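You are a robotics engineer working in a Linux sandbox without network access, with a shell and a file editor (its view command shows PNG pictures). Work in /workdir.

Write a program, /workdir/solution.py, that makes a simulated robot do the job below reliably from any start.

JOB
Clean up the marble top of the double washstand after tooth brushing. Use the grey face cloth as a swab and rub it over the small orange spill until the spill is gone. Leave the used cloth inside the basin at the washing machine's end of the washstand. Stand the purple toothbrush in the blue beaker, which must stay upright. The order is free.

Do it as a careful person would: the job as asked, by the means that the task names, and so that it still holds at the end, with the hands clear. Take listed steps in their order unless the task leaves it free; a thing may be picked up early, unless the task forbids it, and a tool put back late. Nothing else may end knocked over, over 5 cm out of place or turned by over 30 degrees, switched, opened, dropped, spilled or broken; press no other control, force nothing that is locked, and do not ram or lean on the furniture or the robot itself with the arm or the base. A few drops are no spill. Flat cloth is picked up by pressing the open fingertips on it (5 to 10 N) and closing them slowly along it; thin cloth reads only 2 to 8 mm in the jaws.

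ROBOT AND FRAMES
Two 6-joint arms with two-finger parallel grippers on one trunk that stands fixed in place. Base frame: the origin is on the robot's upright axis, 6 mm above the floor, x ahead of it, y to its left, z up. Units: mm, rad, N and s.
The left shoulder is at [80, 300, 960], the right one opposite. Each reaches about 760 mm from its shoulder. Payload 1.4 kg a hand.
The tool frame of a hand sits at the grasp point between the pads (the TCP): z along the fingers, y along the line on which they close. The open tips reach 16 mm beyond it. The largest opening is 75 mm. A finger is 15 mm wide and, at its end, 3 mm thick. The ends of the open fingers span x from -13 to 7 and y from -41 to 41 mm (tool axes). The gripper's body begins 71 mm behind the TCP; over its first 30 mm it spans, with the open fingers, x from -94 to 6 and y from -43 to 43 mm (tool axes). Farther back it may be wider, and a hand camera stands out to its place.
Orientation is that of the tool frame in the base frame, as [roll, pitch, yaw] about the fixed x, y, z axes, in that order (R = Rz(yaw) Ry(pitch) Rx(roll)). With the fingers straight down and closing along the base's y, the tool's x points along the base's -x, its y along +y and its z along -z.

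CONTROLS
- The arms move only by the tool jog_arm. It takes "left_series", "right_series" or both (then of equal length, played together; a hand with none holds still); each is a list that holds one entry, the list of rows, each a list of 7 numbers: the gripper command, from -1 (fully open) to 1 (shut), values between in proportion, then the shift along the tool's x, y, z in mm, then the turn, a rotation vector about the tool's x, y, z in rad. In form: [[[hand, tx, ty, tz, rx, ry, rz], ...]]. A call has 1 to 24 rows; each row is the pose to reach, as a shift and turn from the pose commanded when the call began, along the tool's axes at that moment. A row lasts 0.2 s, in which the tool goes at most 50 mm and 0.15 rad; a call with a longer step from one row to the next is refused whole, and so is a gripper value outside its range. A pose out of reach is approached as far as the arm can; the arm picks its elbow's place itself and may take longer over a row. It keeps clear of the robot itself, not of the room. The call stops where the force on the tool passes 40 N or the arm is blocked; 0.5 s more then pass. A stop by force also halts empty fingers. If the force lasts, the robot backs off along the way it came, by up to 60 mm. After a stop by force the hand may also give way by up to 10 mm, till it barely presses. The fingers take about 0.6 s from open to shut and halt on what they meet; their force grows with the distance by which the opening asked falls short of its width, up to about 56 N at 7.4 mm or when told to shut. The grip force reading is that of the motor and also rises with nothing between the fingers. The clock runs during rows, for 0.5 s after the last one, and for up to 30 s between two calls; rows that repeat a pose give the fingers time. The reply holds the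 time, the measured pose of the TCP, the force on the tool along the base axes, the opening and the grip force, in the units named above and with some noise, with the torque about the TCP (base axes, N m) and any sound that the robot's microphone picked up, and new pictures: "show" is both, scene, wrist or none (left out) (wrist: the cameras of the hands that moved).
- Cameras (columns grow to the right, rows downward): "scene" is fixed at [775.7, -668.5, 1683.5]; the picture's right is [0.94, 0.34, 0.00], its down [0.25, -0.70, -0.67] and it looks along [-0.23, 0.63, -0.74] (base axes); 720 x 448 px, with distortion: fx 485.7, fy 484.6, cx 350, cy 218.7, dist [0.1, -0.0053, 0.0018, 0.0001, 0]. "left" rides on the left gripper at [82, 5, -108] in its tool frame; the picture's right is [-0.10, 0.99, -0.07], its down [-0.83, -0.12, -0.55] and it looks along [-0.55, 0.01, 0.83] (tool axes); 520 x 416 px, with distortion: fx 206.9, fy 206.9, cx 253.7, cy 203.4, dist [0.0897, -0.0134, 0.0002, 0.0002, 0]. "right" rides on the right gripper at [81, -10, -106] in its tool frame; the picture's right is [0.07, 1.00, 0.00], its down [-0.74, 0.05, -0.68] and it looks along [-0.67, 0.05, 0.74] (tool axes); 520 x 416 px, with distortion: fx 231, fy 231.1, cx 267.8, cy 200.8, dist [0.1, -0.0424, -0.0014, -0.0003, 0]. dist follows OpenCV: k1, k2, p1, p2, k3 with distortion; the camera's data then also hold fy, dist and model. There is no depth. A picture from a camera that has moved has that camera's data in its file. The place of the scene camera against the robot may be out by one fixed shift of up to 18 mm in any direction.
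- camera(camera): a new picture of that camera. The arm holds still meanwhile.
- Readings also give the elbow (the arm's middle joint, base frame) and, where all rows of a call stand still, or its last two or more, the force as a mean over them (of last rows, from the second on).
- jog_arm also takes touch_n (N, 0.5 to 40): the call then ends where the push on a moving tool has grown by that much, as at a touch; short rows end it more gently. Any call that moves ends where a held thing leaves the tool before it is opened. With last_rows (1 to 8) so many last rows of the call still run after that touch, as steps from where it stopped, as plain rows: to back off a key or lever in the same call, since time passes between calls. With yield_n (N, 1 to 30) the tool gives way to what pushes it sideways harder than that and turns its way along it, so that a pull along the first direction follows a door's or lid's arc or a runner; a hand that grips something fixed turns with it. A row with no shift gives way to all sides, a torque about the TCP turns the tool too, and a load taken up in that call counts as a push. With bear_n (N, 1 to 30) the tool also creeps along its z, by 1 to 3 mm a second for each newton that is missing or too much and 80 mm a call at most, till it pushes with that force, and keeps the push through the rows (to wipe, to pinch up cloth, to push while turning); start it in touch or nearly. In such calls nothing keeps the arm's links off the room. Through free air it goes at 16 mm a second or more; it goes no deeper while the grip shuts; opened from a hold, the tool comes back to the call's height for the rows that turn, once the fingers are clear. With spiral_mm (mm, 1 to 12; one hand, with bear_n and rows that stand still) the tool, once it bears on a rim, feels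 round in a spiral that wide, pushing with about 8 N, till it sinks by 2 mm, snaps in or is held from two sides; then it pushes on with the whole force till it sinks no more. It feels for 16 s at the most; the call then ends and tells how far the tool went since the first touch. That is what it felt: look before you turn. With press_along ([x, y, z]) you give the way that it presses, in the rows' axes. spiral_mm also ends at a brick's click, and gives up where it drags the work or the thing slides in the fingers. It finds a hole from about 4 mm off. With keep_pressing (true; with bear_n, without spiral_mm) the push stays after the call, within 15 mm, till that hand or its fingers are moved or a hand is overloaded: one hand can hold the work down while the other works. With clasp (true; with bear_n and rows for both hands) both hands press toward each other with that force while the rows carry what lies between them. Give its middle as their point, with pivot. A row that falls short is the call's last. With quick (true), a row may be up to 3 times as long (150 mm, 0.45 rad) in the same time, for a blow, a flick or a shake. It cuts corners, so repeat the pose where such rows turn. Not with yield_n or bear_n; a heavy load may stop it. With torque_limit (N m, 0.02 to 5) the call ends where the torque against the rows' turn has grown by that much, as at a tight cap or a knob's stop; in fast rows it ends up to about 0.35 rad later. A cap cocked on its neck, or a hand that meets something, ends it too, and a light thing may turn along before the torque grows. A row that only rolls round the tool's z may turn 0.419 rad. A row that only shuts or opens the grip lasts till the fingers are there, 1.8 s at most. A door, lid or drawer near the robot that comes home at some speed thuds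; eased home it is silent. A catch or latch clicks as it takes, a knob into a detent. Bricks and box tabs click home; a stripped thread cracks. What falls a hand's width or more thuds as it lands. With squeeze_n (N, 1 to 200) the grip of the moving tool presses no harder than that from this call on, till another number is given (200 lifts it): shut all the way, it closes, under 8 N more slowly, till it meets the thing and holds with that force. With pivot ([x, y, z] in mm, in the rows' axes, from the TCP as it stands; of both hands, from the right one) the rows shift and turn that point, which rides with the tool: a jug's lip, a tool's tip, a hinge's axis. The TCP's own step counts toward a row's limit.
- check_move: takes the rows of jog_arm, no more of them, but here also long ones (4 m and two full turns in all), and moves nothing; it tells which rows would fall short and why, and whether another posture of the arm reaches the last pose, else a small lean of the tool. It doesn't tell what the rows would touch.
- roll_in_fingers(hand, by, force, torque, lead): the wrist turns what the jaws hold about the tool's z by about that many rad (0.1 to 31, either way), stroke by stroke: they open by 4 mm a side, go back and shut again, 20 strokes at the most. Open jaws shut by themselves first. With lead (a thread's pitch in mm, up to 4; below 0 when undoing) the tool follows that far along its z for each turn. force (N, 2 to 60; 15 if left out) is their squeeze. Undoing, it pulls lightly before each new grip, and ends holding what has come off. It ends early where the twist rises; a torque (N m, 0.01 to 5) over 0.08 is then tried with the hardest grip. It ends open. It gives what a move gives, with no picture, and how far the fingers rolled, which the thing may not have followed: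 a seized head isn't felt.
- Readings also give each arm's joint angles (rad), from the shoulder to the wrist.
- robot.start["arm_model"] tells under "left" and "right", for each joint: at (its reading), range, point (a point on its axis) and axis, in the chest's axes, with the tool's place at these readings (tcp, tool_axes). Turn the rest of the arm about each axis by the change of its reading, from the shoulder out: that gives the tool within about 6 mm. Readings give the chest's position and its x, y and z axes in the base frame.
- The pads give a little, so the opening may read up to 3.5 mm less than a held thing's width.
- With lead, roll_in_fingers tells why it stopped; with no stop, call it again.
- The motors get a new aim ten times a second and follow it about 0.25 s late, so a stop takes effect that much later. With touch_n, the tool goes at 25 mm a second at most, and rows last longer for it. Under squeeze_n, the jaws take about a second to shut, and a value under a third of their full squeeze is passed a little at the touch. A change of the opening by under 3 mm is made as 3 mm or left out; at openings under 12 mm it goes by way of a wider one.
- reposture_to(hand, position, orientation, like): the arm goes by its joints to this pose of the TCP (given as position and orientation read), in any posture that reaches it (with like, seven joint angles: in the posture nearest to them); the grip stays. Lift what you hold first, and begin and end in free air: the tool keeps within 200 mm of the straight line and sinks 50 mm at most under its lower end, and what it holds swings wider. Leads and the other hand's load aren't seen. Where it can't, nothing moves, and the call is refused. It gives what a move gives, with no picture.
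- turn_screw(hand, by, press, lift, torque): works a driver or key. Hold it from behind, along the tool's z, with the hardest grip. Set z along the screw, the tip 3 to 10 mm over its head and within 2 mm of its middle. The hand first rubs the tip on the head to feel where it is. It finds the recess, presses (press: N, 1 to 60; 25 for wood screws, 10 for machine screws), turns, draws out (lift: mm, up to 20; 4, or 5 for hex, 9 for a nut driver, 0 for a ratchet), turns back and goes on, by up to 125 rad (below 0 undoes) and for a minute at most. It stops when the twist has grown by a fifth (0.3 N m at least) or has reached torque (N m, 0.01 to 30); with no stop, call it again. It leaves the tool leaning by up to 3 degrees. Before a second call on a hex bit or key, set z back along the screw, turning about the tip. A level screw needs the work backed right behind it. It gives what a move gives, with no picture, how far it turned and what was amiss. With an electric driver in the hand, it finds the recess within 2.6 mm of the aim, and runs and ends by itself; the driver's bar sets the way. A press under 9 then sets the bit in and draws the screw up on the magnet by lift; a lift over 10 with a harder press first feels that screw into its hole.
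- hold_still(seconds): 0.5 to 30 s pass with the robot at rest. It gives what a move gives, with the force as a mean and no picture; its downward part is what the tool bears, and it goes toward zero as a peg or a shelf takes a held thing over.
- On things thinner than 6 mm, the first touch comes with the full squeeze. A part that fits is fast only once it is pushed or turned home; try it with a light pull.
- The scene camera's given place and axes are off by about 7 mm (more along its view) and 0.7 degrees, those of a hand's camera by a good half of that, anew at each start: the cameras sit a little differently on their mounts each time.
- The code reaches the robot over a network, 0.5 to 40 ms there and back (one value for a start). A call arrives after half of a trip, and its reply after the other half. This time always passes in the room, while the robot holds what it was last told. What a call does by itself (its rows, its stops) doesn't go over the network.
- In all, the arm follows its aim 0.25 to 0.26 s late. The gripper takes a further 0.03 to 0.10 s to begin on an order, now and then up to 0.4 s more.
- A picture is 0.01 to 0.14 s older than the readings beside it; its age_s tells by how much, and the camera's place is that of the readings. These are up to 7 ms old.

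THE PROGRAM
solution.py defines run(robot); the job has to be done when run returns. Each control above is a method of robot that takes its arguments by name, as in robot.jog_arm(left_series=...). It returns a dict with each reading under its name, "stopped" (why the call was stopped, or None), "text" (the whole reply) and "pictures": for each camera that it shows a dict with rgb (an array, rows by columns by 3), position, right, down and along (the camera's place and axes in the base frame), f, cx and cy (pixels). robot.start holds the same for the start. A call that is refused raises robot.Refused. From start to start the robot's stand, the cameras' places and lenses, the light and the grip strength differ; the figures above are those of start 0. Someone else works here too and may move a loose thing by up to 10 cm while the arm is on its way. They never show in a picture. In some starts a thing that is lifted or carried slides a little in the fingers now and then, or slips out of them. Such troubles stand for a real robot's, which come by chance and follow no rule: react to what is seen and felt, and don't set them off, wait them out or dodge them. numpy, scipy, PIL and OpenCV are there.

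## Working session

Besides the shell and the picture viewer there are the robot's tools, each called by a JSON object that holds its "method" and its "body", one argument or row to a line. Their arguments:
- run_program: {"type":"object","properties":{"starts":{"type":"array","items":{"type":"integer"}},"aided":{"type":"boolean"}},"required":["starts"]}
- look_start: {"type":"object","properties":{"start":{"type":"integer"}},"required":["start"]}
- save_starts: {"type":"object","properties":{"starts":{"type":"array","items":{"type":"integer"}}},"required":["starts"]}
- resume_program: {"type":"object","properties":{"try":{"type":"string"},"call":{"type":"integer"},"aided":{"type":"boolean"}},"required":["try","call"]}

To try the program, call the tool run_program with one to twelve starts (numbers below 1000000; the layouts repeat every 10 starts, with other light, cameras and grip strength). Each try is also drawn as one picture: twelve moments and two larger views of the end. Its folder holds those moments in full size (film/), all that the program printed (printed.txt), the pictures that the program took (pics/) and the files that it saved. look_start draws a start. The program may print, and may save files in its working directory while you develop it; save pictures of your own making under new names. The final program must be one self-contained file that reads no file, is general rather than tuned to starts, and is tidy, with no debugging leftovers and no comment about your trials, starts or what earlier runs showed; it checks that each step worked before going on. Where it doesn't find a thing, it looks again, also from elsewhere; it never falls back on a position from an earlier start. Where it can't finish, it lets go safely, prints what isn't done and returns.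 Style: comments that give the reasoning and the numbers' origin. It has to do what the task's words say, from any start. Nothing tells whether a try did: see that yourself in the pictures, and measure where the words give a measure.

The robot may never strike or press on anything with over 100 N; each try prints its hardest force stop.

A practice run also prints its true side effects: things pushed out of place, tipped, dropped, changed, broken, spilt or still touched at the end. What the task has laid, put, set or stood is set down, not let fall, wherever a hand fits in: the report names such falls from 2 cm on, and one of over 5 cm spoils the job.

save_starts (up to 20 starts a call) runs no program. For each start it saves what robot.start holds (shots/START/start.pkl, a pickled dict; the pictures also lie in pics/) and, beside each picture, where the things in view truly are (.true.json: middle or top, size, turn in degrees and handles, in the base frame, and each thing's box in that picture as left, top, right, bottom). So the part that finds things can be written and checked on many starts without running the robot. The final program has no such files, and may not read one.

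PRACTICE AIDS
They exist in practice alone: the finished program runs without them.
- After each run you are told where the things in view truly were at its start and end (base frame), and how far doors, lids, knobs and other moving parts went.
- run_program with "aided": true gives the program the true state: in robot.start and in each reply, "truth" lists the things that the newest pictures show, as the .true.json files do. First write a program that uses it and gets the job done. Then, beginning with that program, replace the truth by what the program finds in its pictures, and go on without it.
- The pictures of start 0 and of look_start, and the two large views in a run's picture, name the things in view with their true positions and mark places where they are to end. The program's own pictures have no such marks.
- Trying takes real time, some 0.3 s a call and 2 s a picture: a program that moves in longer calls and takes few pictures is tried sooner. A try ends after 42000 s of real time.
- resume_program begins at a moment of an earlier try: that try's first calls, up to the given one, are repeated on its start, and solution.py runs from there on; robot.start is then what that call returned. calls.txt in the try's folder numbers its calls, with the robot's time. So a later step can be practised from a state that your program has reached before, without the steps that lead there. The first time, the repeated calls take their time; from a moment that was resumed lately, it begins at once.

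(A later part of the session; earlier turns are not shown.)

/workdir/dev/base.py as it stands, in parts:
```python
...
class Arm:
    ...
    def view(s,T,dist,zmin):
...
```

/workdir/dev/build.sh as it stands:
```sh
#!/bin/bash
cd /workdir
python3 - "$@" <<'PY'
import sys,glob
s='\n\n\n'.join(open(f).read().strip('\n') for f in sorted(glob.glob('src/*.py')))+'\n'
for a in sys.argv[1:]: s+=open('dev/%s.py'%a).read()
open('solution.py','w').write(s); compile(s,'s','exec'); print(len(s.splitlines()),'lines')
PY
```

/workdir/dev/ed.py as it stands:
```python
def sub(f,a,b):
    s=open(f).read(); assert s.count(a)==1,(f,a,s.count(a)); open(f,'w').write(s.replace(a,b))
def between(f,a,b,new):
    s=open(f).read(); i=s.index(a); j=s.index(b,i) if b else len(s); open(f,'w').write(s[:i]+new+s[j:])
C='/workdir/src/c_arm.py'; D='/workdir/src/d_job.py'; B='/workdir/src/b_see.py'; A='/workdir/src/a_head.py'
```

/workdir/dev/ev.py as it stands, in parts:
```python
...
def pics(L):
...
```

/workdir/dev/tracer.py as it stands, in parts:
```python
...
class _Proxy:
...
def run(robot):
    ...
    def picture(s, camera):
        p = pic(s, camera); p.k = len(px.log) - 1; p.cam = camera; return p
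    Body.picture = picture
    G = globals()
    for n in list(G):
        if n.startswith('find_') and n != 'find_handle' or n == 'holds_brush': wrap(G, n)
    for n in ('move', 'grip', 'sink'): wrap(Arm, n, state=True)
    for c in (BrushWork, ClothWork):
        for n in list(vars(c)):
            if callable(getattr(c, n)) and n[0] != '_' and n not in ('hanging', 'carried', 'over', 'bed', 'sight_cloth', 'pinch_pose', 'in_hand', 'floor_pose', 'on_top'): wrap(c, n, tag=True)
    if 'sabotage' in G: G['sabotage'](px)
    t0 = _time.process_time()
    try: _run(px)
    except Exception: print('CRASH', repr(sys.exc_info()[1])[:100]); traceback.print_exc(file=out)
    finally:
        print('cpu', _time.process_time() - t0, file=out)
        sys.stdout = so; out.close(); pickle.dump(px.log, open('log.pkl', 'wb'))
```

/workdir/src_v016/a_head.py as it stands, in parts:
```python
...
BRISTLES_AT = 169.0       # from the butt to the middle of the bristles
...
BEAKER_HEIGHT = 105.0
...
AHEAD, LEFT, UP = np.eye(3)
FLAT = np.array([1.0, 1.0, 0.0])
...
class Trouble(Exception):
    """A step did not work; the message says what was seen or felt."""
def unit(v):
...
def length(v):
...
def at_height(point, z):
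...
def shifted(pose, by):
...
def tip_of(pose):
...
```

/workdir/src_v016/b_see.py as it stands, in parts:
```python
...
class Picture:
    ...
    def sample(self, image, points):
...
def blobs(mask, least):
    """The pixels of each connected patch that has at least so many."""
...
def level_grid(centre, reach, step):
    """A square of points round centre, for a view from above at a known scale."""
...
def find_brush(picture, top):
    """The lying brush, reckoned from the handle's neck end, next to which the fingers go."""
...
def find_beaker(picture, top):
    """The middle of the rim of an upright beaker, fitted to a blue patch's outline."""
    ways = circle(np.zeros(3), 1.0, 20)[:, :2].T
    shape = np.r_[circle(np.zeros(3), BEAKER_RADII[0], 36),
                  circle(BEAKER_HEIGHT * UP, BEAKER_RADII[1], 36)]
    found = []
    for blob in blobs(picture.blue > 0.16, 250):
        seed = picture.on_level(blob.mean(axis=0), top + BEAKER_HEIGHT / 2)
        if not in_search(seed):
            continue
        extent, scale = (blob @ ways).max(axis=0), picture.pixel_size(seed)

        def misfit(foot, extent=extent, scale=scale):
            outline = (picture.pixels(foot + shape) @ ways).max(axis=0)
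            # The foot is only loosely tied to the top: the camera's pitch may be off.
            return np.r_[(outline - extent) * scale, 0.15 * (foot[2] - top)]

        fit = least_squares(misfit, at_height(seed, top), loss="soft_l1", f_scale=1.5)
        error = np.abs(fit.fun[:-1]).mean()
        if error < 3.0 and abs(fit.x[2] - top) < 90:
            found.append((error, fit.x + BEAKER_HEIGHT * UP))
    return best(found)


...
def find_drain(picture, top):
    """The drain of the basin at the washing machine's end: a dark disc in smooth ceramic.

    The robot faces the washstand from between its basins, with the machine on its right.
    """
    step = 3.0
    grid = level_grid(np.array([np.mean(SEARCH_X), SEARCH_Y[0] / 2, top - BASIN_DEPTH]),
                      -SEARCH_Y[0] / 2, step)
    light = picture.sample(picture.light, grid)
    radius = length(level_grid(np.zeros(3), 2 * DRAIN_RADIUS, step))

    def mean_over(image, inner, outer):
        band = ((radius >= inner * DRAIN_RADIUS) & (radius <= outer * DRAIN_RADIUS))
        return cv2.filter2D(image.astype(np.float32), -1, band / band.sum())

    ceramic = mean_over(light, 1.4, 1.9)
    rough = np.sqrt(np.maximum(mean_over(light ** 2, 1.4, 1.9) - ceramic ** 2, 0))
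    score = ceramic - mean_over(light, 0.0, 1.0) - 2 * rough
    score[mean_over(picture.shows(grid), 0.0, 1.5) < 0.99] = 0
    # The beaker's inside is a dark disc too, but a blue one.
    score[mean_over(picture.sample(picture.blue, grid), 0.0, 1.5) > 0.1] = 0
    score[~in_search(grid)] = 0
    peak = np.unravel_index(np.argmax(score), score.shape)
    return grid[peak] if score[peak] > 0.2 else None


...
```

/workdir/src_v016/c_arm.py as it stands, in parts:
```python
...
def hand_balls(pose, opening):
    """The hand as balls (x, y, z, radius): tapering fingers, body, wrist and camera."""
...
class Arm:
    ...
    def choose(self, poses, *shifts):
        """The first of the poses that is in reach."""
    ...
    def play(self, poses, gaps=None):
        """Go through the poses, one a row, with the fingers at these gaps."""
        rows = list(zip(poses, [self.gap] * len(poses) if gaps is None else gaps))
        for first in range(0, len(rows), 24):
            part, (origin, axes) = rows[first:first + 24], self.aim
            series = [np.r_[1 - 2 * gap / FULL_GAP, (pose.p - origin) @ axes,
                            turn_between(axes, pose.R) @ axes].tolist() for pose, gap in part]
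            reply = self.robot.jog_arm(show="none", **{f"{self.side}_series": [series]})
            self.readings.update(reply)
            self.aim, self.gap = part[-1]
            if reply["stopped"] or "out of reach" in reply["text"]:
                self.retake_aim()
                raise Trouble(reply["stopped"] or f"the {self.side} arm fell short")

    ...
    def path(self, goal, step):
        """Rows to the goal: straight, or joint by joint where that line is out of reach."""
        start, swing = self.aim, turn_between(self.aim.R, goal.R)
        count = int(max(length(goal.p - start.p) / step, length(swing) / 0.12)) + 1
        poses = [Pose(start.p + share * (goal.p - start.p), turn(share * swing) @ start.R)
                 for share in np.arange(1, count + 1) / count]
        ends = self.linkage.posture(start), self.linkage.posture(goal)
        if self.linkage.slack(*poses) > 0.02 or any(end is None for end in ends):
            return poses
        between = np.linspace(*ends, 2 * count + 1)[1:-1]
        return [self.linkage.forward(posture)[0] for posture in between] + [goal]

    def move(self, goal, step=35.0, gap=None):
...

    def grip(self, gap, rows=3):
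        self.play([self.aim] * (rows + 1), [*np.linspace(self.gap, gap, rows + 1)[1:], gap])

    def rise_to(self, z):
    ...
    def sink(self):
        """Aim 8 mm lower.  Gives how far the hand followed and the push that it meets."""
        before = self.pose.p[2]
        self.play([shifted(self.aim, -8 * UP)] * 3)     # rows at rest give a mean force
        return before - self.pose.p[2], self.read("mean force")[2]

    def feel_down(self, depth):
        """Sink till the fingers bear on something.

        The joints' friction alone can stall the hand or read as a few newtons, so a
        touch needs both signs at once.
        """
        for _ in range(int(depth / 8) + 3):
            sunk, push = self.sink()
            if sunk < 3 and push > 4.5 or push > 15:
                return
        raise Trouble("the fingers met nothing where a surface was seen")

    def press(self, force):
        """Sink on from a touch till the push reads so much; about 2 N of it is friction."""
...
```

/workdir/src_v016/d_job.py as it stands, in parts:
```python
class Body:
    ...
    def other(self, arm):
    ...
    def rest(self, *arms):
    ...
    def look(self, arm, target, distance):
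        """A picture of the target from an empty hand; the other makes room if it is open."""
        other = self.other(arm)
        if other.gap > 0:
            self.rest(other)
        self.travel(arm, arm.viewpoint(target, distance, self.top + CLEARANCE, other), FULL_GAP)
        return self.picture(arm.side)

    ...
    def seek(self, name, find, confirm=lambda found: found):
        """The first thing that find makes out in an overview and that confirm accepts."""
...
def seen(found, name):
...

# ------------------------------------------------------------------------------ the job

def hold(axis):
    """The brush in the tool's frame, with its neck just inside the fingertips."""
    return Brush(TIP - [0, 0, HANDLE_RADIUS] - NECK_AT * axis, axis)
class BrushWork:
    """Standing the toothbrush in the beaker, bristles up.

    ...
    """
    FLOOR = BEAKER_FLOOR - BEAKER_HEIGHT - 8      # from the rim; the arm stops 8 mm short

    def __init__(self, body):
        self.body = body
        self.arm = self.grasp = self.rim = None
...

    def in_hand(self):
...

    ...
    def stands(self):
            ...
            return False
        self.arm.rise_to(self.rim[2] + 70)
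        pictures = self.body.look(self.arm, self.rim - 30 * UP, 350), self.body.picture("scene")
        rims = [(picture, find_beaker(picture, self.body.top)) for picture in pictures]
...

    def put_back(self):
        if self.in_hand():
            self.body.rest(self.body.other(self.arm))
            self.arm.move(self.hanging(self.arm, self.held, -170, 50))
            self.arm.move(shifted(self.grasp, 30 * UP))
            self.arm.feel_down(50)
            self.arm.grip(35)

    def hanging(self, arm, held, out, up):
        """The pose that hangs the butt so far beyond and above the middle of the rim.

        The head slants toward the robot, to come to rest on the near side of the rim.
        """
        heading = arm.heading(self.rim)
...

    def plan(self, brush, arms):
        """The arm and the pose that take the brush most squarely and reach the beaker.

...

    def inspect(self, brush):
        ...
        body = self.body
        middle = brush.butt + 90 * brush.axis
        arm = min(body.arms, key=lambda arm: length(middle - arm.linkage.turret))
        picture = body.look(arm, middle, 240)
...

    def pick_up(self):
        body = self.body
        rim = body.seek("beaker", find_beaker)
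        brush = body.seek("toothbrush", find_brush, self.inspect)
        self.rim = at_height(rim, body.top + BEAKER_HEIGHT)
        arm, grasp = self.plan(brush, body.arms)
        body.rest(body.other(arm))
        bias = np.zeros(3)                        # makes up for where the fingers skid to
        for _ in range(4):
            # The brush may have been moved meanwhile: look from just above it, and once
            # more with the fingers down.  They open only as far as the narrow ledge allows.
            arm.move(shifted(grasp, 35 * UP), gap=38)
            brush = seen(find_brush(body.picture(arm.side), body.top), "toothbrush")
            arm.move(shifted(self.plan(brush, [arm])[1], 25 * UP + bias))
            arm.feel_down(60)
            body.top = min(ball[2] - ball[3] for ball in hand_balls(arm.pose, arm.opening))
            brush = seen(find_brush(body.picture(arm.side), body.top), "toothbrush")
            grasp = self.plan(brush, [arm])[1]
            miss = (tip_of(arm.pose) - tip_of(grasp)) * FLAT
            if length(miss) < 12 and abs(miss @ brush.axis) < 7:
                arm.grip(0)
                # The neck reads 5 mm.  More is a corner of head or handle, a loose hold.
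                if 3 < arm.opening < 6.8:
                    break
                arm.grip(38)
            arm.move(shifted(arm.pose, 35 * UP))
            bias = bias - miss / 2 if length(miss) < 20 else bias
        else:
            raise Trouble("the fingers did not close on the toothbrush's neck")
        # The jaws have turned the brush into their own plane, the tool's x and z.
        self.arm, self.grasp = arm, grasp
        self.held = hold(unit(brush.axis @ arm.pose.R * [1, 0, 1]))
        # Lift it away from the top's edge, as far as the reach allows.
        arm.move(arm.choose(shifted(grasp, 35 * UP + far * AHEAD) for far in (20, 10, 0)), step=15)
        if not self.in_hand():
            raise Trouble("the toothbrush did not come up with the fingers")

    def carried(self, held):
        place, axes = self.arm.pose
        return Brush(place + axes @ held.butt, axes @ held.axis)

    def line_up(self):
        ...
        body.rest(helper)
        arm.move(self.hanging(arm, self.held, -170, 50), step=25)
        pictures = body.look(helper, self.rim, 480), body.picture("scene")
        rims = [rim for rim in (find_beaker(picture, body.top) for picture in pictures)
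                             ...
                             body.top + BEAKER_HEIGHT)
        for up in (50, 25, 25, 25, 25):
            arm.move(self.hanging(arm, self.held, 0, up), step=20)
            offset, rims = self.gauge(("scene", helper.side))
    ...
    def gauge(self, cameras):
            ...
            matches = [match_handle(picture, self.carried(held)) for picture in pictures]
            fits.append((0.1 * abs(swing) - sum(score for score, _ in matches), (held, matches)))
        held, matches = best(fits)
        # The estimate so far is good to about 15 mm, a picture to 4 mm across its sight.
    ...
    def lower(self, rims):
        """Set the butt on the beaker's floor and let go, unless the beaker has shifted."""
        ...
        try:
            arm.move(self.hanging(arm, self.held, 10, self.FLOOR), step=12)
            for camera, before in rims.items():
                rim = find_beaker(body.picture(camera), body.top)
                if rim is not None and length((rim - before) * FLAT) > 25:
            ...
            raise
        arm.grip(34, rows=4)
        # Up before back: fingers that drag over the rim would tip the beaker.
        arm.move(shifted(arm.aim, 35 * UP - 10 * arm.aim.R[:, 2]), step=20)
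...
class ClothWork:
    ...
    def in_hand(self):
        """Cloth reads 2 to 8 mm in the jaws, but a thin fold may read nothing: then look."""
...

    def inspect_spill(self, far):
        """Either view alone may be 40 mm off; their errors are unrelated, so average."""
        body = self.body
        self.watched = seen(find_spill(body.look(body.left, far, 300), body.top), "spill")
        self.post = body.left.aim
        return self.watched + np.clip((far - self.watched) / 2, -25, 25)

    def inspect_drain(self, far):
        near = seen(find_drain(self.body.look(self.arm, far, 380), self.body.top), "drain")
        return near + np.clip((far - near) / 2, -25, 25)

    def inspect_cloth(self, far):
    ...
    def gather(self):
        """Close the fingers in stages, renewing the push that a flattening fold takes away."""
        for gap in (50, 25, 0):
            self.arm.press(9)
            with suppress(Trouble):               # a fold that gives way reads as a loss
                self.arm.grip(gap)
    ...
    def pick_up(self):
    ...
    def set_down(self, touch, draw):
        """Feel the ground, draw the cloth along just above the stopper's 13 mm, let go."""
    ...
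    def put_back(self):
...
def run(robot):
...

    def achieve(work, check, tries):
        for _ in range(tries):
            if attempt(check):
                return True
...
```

View /workdir/pics/m.png

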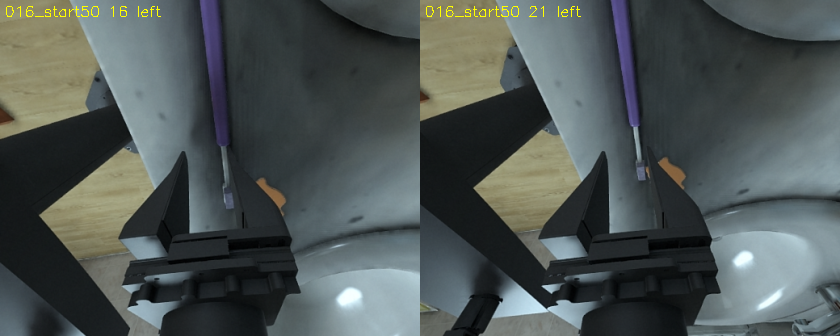

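```bash
cd /workdir/dev; python3 - <<'E'
from ed import *
between(D,'    def pick_up(self):\n        body = self.body\n','    def carried(','''    def pick_up(self):
        body = self.body
        rim = body.seek("beaker", find_beaker)
        brush = body.seek("toothbrush", find_brush, self.inspect)
        self.rim = at_height(rim, body.top + BEAKER_HEIGHT)
        arm, grasp = self.plan(brush, body.arms)
        body.rest(body.other(arm))
        brush, grasp = self.take_neck(arm, grasp)
        # The jaws have turned the brush into their own plane, the tool's x and z.
        self.arm, self.grasp = arm, grasp
        self.held = hold(unit(brush.axis @ arm.pose.R * [1, 0, 1]))
        # Lift it away from the top's edge, as far as the reach allows.
        arm.move(arm.choose(shifted(grasp, 35 * UP + far * AHEAD) for far in (20, 10, 0)), step=15)
        if not self.in_hand():
            raise Trouble("the toothbrush did not come up with the fingers")

    def take_neck(self, arm, grasp):
        """Close the fingers on the neck.  Returns the brush and the grasp as last seen.

        The brush may be moved at any time, so the hand looks from just above it, and once
        more with the fingers down on both sides of it.
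        """
        body = self.body
        bias = np.zeros(3)                        # makes up for where the fingers skid to
        for _ in range(5):
            arm.move(shifted(grasp, 35 * UP), gap=self.GAP)
            brush = seen(find_brush(body.picture(arm.side), body.top), "toothbrush")
            before, grasp = grasp, self.plan(brush, [arm])[1]
            if length((grasp.p - before.p) * FLAT) > self.GAP / 2:
                continue
            arm.move(shifted(grasp, 25 * UP + bias))
            arm.feel_down(60)
            body.top = min(ball[2] - ball[3] for ball in hand_balls(arm.pose, arm.opening))
            brush = seen(find_brush(body.picture(arm.side), body.top), "toothbrush")
            grasp = self.plan(brush, [arm])[1]
            miss = (tip_of(arm.pose) - tip_of(grasp)) * FLAT
            # The neck must be well inside the gap, and is about 14 mm longer than a finger
            # is wide.  It reads 5 mm; more is a corner of head or handle, a loose hold.
            if length(miss) < 12 and abs(miss @ brush.axis) < 7:
                arm.grip(0)
                if 3 < arm.opening < 6.8:
                    return brush, grasp
                arm.grip(self.GAP)
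            arm.move(shifted(arm.pose, 35 * UP))
            if length(miss) < self.GAP / 2:
                bias -= miss / 2
        raise Trouble("the fingers did not close on the toothbrush's neck")

''')
sub(D,'''      # from the rim; the arm stops 8 mm short
''','''      # from the rim; the arm stops 8 mm short
    GAP = 38.0                                    # wider fingers would overstep the top's edge
''')
sub(D,'''            self.arm.move(self.hanging(self.arm, self.held, -170, 50))
            self.arm.move(shifted(self.grasp, 30 * UP))
            self.arm.feel_down(50)
            self.arm.grip(35)
''','''            self.arm.move(self.waiting())
            self.arm.move(shifted(self.grasp, 35 * UP))
            self.arm.feel_down(60)
            self.arm.grip(self.GAP)
''')
sub(D,'''        The head slants toward the robot, to come to rest on the near side of the rim.
''','''        The head slants toward the robot, to come to rest on the near side of the rim.  More
        slant gives more reach, up to the 0.55 rad of the beaker's diagonal.
''')
sub(D,'''    def plan(self, brush, arms):''','''    def waiting(self):
        """The pose that hangs the brush between the basins and leaves the beaker in view."""
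        pose = self.hanging(self.arm, self.held, -170, 50)
        return self.arm.choose([shifted(pose, (self.rim - pose.p) * LEFT), pose])

    def plan(self, brush, arms):''')
sub(D,'''        arm.move(self.hanging(arm, self.held, -170, 50), step=25)
''','''        arm.move(self.waiting(), step=25)
        # The free hand watches from far enough to leave the other one room.
''')
sub(D,'''        for up in (50, 25, 25, 25, 25):
''','''        # The butt's height is unsure at first; later, only the arm's sag needs room.
        for up in (50, 25, 25, 25, 25):
''')
sub(D,'''        middle = brush.butt + 90 * brush.axis
''','''        middle = brush.butt + BRISTLES_AT / 2 * brush.axis
''')
sub(D,'''            fits.append((0.1 * abs(swing) - sum(score for score, _ in matches), (held, matches)))
''','''            # A clear handle scores 0.3 or more; in doubt, the smaller swing wins.
            fits.append((0.1 * abs(swing) - sum(score for score, _ in matches), (held, matches)))
''')
sub(D,'''        try:
            arm.move(self.hanging(arm, self.held, 10, self.FLOOR), step=12)
''','''        try:
            # With the butt 10 mm beyond the middle, the slanting handle clears the rim.
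            arm.move(self.hanging(arm, self.held, 10, self.FLOOR), step=12)
''')
sub(D,"        arm.grip(34, rows=4)\n","        arm.grip(34, rows=4)                      # still narrow enough to guide its tipping\n")
sub(D,'''        self.arm.rise_to(self.rim[2] + 70)
''','''        self.arm.rise_to(self.body.top + BRISTLES_AT)
''')
sub(D,'''    def inspect_spill(self, far):
        """Either view alone may be 40 mm off; their errors are unrelated, so average."""
''','''    def inspect_spill(self, far):
''')
sub(D,"self.watched + np.clip((far - self.watched) / 2, -25, 25)","blend(self.watched, far)")
sub(D,'''        near = seen(find_drain(self.body.look(self.arm, far, 380), self.body.top), "drain")
        return near + np.clip((far - near) / 2, -25, 25)
''','''        near = find_drain(self.body.look(self.arm, far, 380), self.body.top)
        return blend(seen(near, "drain"), far)
''')
sub(D,'''

# ------------------------------------------------------------------------------ the job
''','''

def blend(near, far):
    """One place from two views.  A few degrees put either up to 40 mm off, each in its own
    way, so take their mean; where they differ by more, trust the near one."""
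    return near + np.clip((far - near) / 2, -25, 25)


# ------------------------------------------------------------------------------ the job
''')
sub(D,'''        """A picture of the target from an empty hand; the other makes room if it is open."""
''','''        """A picture of the target from an empty hand; the other makes room if it is open.

        A pixel covers 1 mm from 240 mm away; a whole basin shows from 380 mm.
        """
''')
sub(D,'''    def put_back(self):
        if self.in_hand():
            self.body.rest(''','''    def put_back(self):
        """Lay a brush that is still held down where it was taken."""
        if self.in_hand():
            self.body.rest(''')
sub(D,'''    def put_back(self):
        if self.in_hand():
            self.set_down(''','''    def put_back(self):
        """Lay a cloth that is still held down where it was taken, a little off the edge."""
        if self.in_hand():
            self.set_down(''')
sub(D,'''    def achieve(work, check, tries):
''','''    def achieve(work, check, tries):
        """Work till the check passes.  Each try begins from what is then seen and held."""
''')
sub(D,'''        for gap in (50, 25, 0):
            self.arm.press(9)
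''','''        for gap in (50, 25, 0):
            self.arm.press(9)                     # within the 5 to 10 N that cloth needs
''')
sub(C,'''        """Go through the poses, one a row, with the fingers at these gaps."""''','''        """Go through the poses, one a row and 24 a call, with the fingers at these gaps."""''')
sub(C,'''        """Rows to the goal: straight, or joint by joint where that line is out of reach."""
''','''        """Rows to the goal: straight, or joint by joint where that line is out of reach.

        Both kinds stay well under a row's limits of 50 mm and 0.15 rad.
        """
''')
sub(C,'''        The joints' friction alone can stall the hand or read as a few newtons, so a
        touch needs both signs at once.
''','''        The joints' friction alone can stall the hand or read as a few newtons, so a
        touch needs both signs at once, or a push beyond all friction.
''')
sub(C,'''        """Aim 8 mm lower.  Gives how far the hand followed and the push that it meets."""''','''        """Aim 8 mm lower, worth about 4 N.  Gives how far the hand followed, and its push."""''')
sub(C,'''    def grip(self, gap, rows=3):
''','''    def grip(self, gap, rows=3):
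        """Ease the fingers to a gap over so many rows; at 0 they squeeze fully."""
''')
sub(B,"    for blob in blobs(picture.blue > 0.16, 250):\n","    for blob in blobs(picture.blue > 0.16, 250):      # the beaker has about 0.3 to 0.8\n")
sub(B,'''        if error < 3.0 and abs(fit.x[2] - top) < 90:
''','''        if error < 3.0 and abs(fit.x[2] - top) < 90:      # a pixel, and some percent of size
''')
sub(B,"    return grid[peak] if score[peak] > 0.2 else None\n","    return grid[peak] if score[peak] > 0.2 else None      # at least a fifth darker\n")
sub('/workdir/dev/tracer.py',"'floor_pose',","'floor_pose', 'waiting',")
E
cat > t16.py <<'E'
from ev import *
v=[]
for d in sorted(glob.glob('/workdir/runs/016_start*')):
    for k,t,n,p,st,T in pics(pickle.load(open(d+'/log.pkl','rb'))):
        if t=='line_up':
            r=find_beaker(p,865.)
            if r is not None: v.append(np.median(p.sample(p.blue,level_grid(r-50*UP,15,3))))
print(np.percentile(v,[0,50,100])*100)
E
python3 t16.py; ./build.sh tracer; awk 'length>100{print FILENAME": "FNR}' ../src/*.py
```

```text
[43. 49. 70.]
1210 lines
```

{"method": "run_program", "body": {
  "starts": [62]
}}

```text
start 62: the program ran to its end; ended at 170 s after 116 calls; force stops 0; side effects: none; picture: runs/017_start62/film.png
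truly, at the start (base frame, mm): grey face cloth middle [429.0, -365.0, 863.0], its own corners [[391.0, -299.0, 825.0], [381.0, -429.0, 824.0], [493.0, -429.0, 872.0], [496.0, -300.0, 872.0]], 75% lying open; right basin top [642.0, -375.0, 739.0], turned -92.0 degrees; toothbrush middle [436.0, 103.0, 868.0], turned -87.0 degrees; rinsing beaker middle [754.0, -19.0, 913.0], turned -93.0 degrees; right basin stopper middle [662.0, -375.0, 752.0], slid to 15.0 (shut 0.0, open 15.0); left basin stopper middle [683.0, 394.0, 752.0], slid to 15.0 (shut 0.0, open 15.0); top vanity drawer middle [592.0, 6.0, 746.0], slid to 0.0 (shut 0.0, open 336.0); right basin tap lever middle [793.0, -400.0, 1001.0], turned to -0.0 degrees (shut 0.0, open 28.0)
truly, at the end (base frame, mm): grey face cloth middle [631.0, -330.0, 757.0], its own corners [[575.0, -367.0, 749.0], [681.0, -387.0, 755.0], [663.0, -260.0, 751.0], [602.0, -278.0, 752.0]], 46% lying open; right basin top [642.0, -375.0, 739.0], turned -92.0 degrees; toothbrush middle [733.0, -28.0, 943.0], turned -158.0 degrees; rinsing beaker middle [755.0, -18.0, 913.0], turned -93.0 degrees
truly, parts that move: right basin stopper slides from 0 (shut) to 15 (open) mm: 15 at the start, 15 to 15 on the way, 15 at the end; left basin stopper slides from 0 (shut) to 15 (open) mm: 15 at the start, 15 to 15 on the way, 15 at the end; top vanity drawer slides from 0 (shut) to 336 (open) mm: 0 at the start, 0 to 0 on the way, 0 at the end; right basin tap lever turns from 0 (shut) to 28 (open) degrees: -0 at the start, -0 to -0 on the way, -0 at the end; left basin tap lever turns from 0 (shut) to 28 (open) degrees: -0 at the start, -0 to -0 on the way, -0 at the end; second vanity drawer slides from 0 (shut) to 336 (open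) mm: 0 at the start, 0 to 0 on the way, 0 at the end; lavender soap pump slides from 0 (shut) to 12 (open) mm: -0 at the start, -0 to -0 on the way, -0 at the end; left basin tap head turns from -60 (shut) to 60 (open) degrees: 58 at the start, 58 to 58 on the way, 58 at the end
```

```bash
cd /workdir; sed -i 's/the beaker has about 0.3 to 0.8/the beaker has 0.4 to 0.7/' src/b_see.py; dev/build.sh tracer; cp -r src src_v018
```

```text
1210 lines
```

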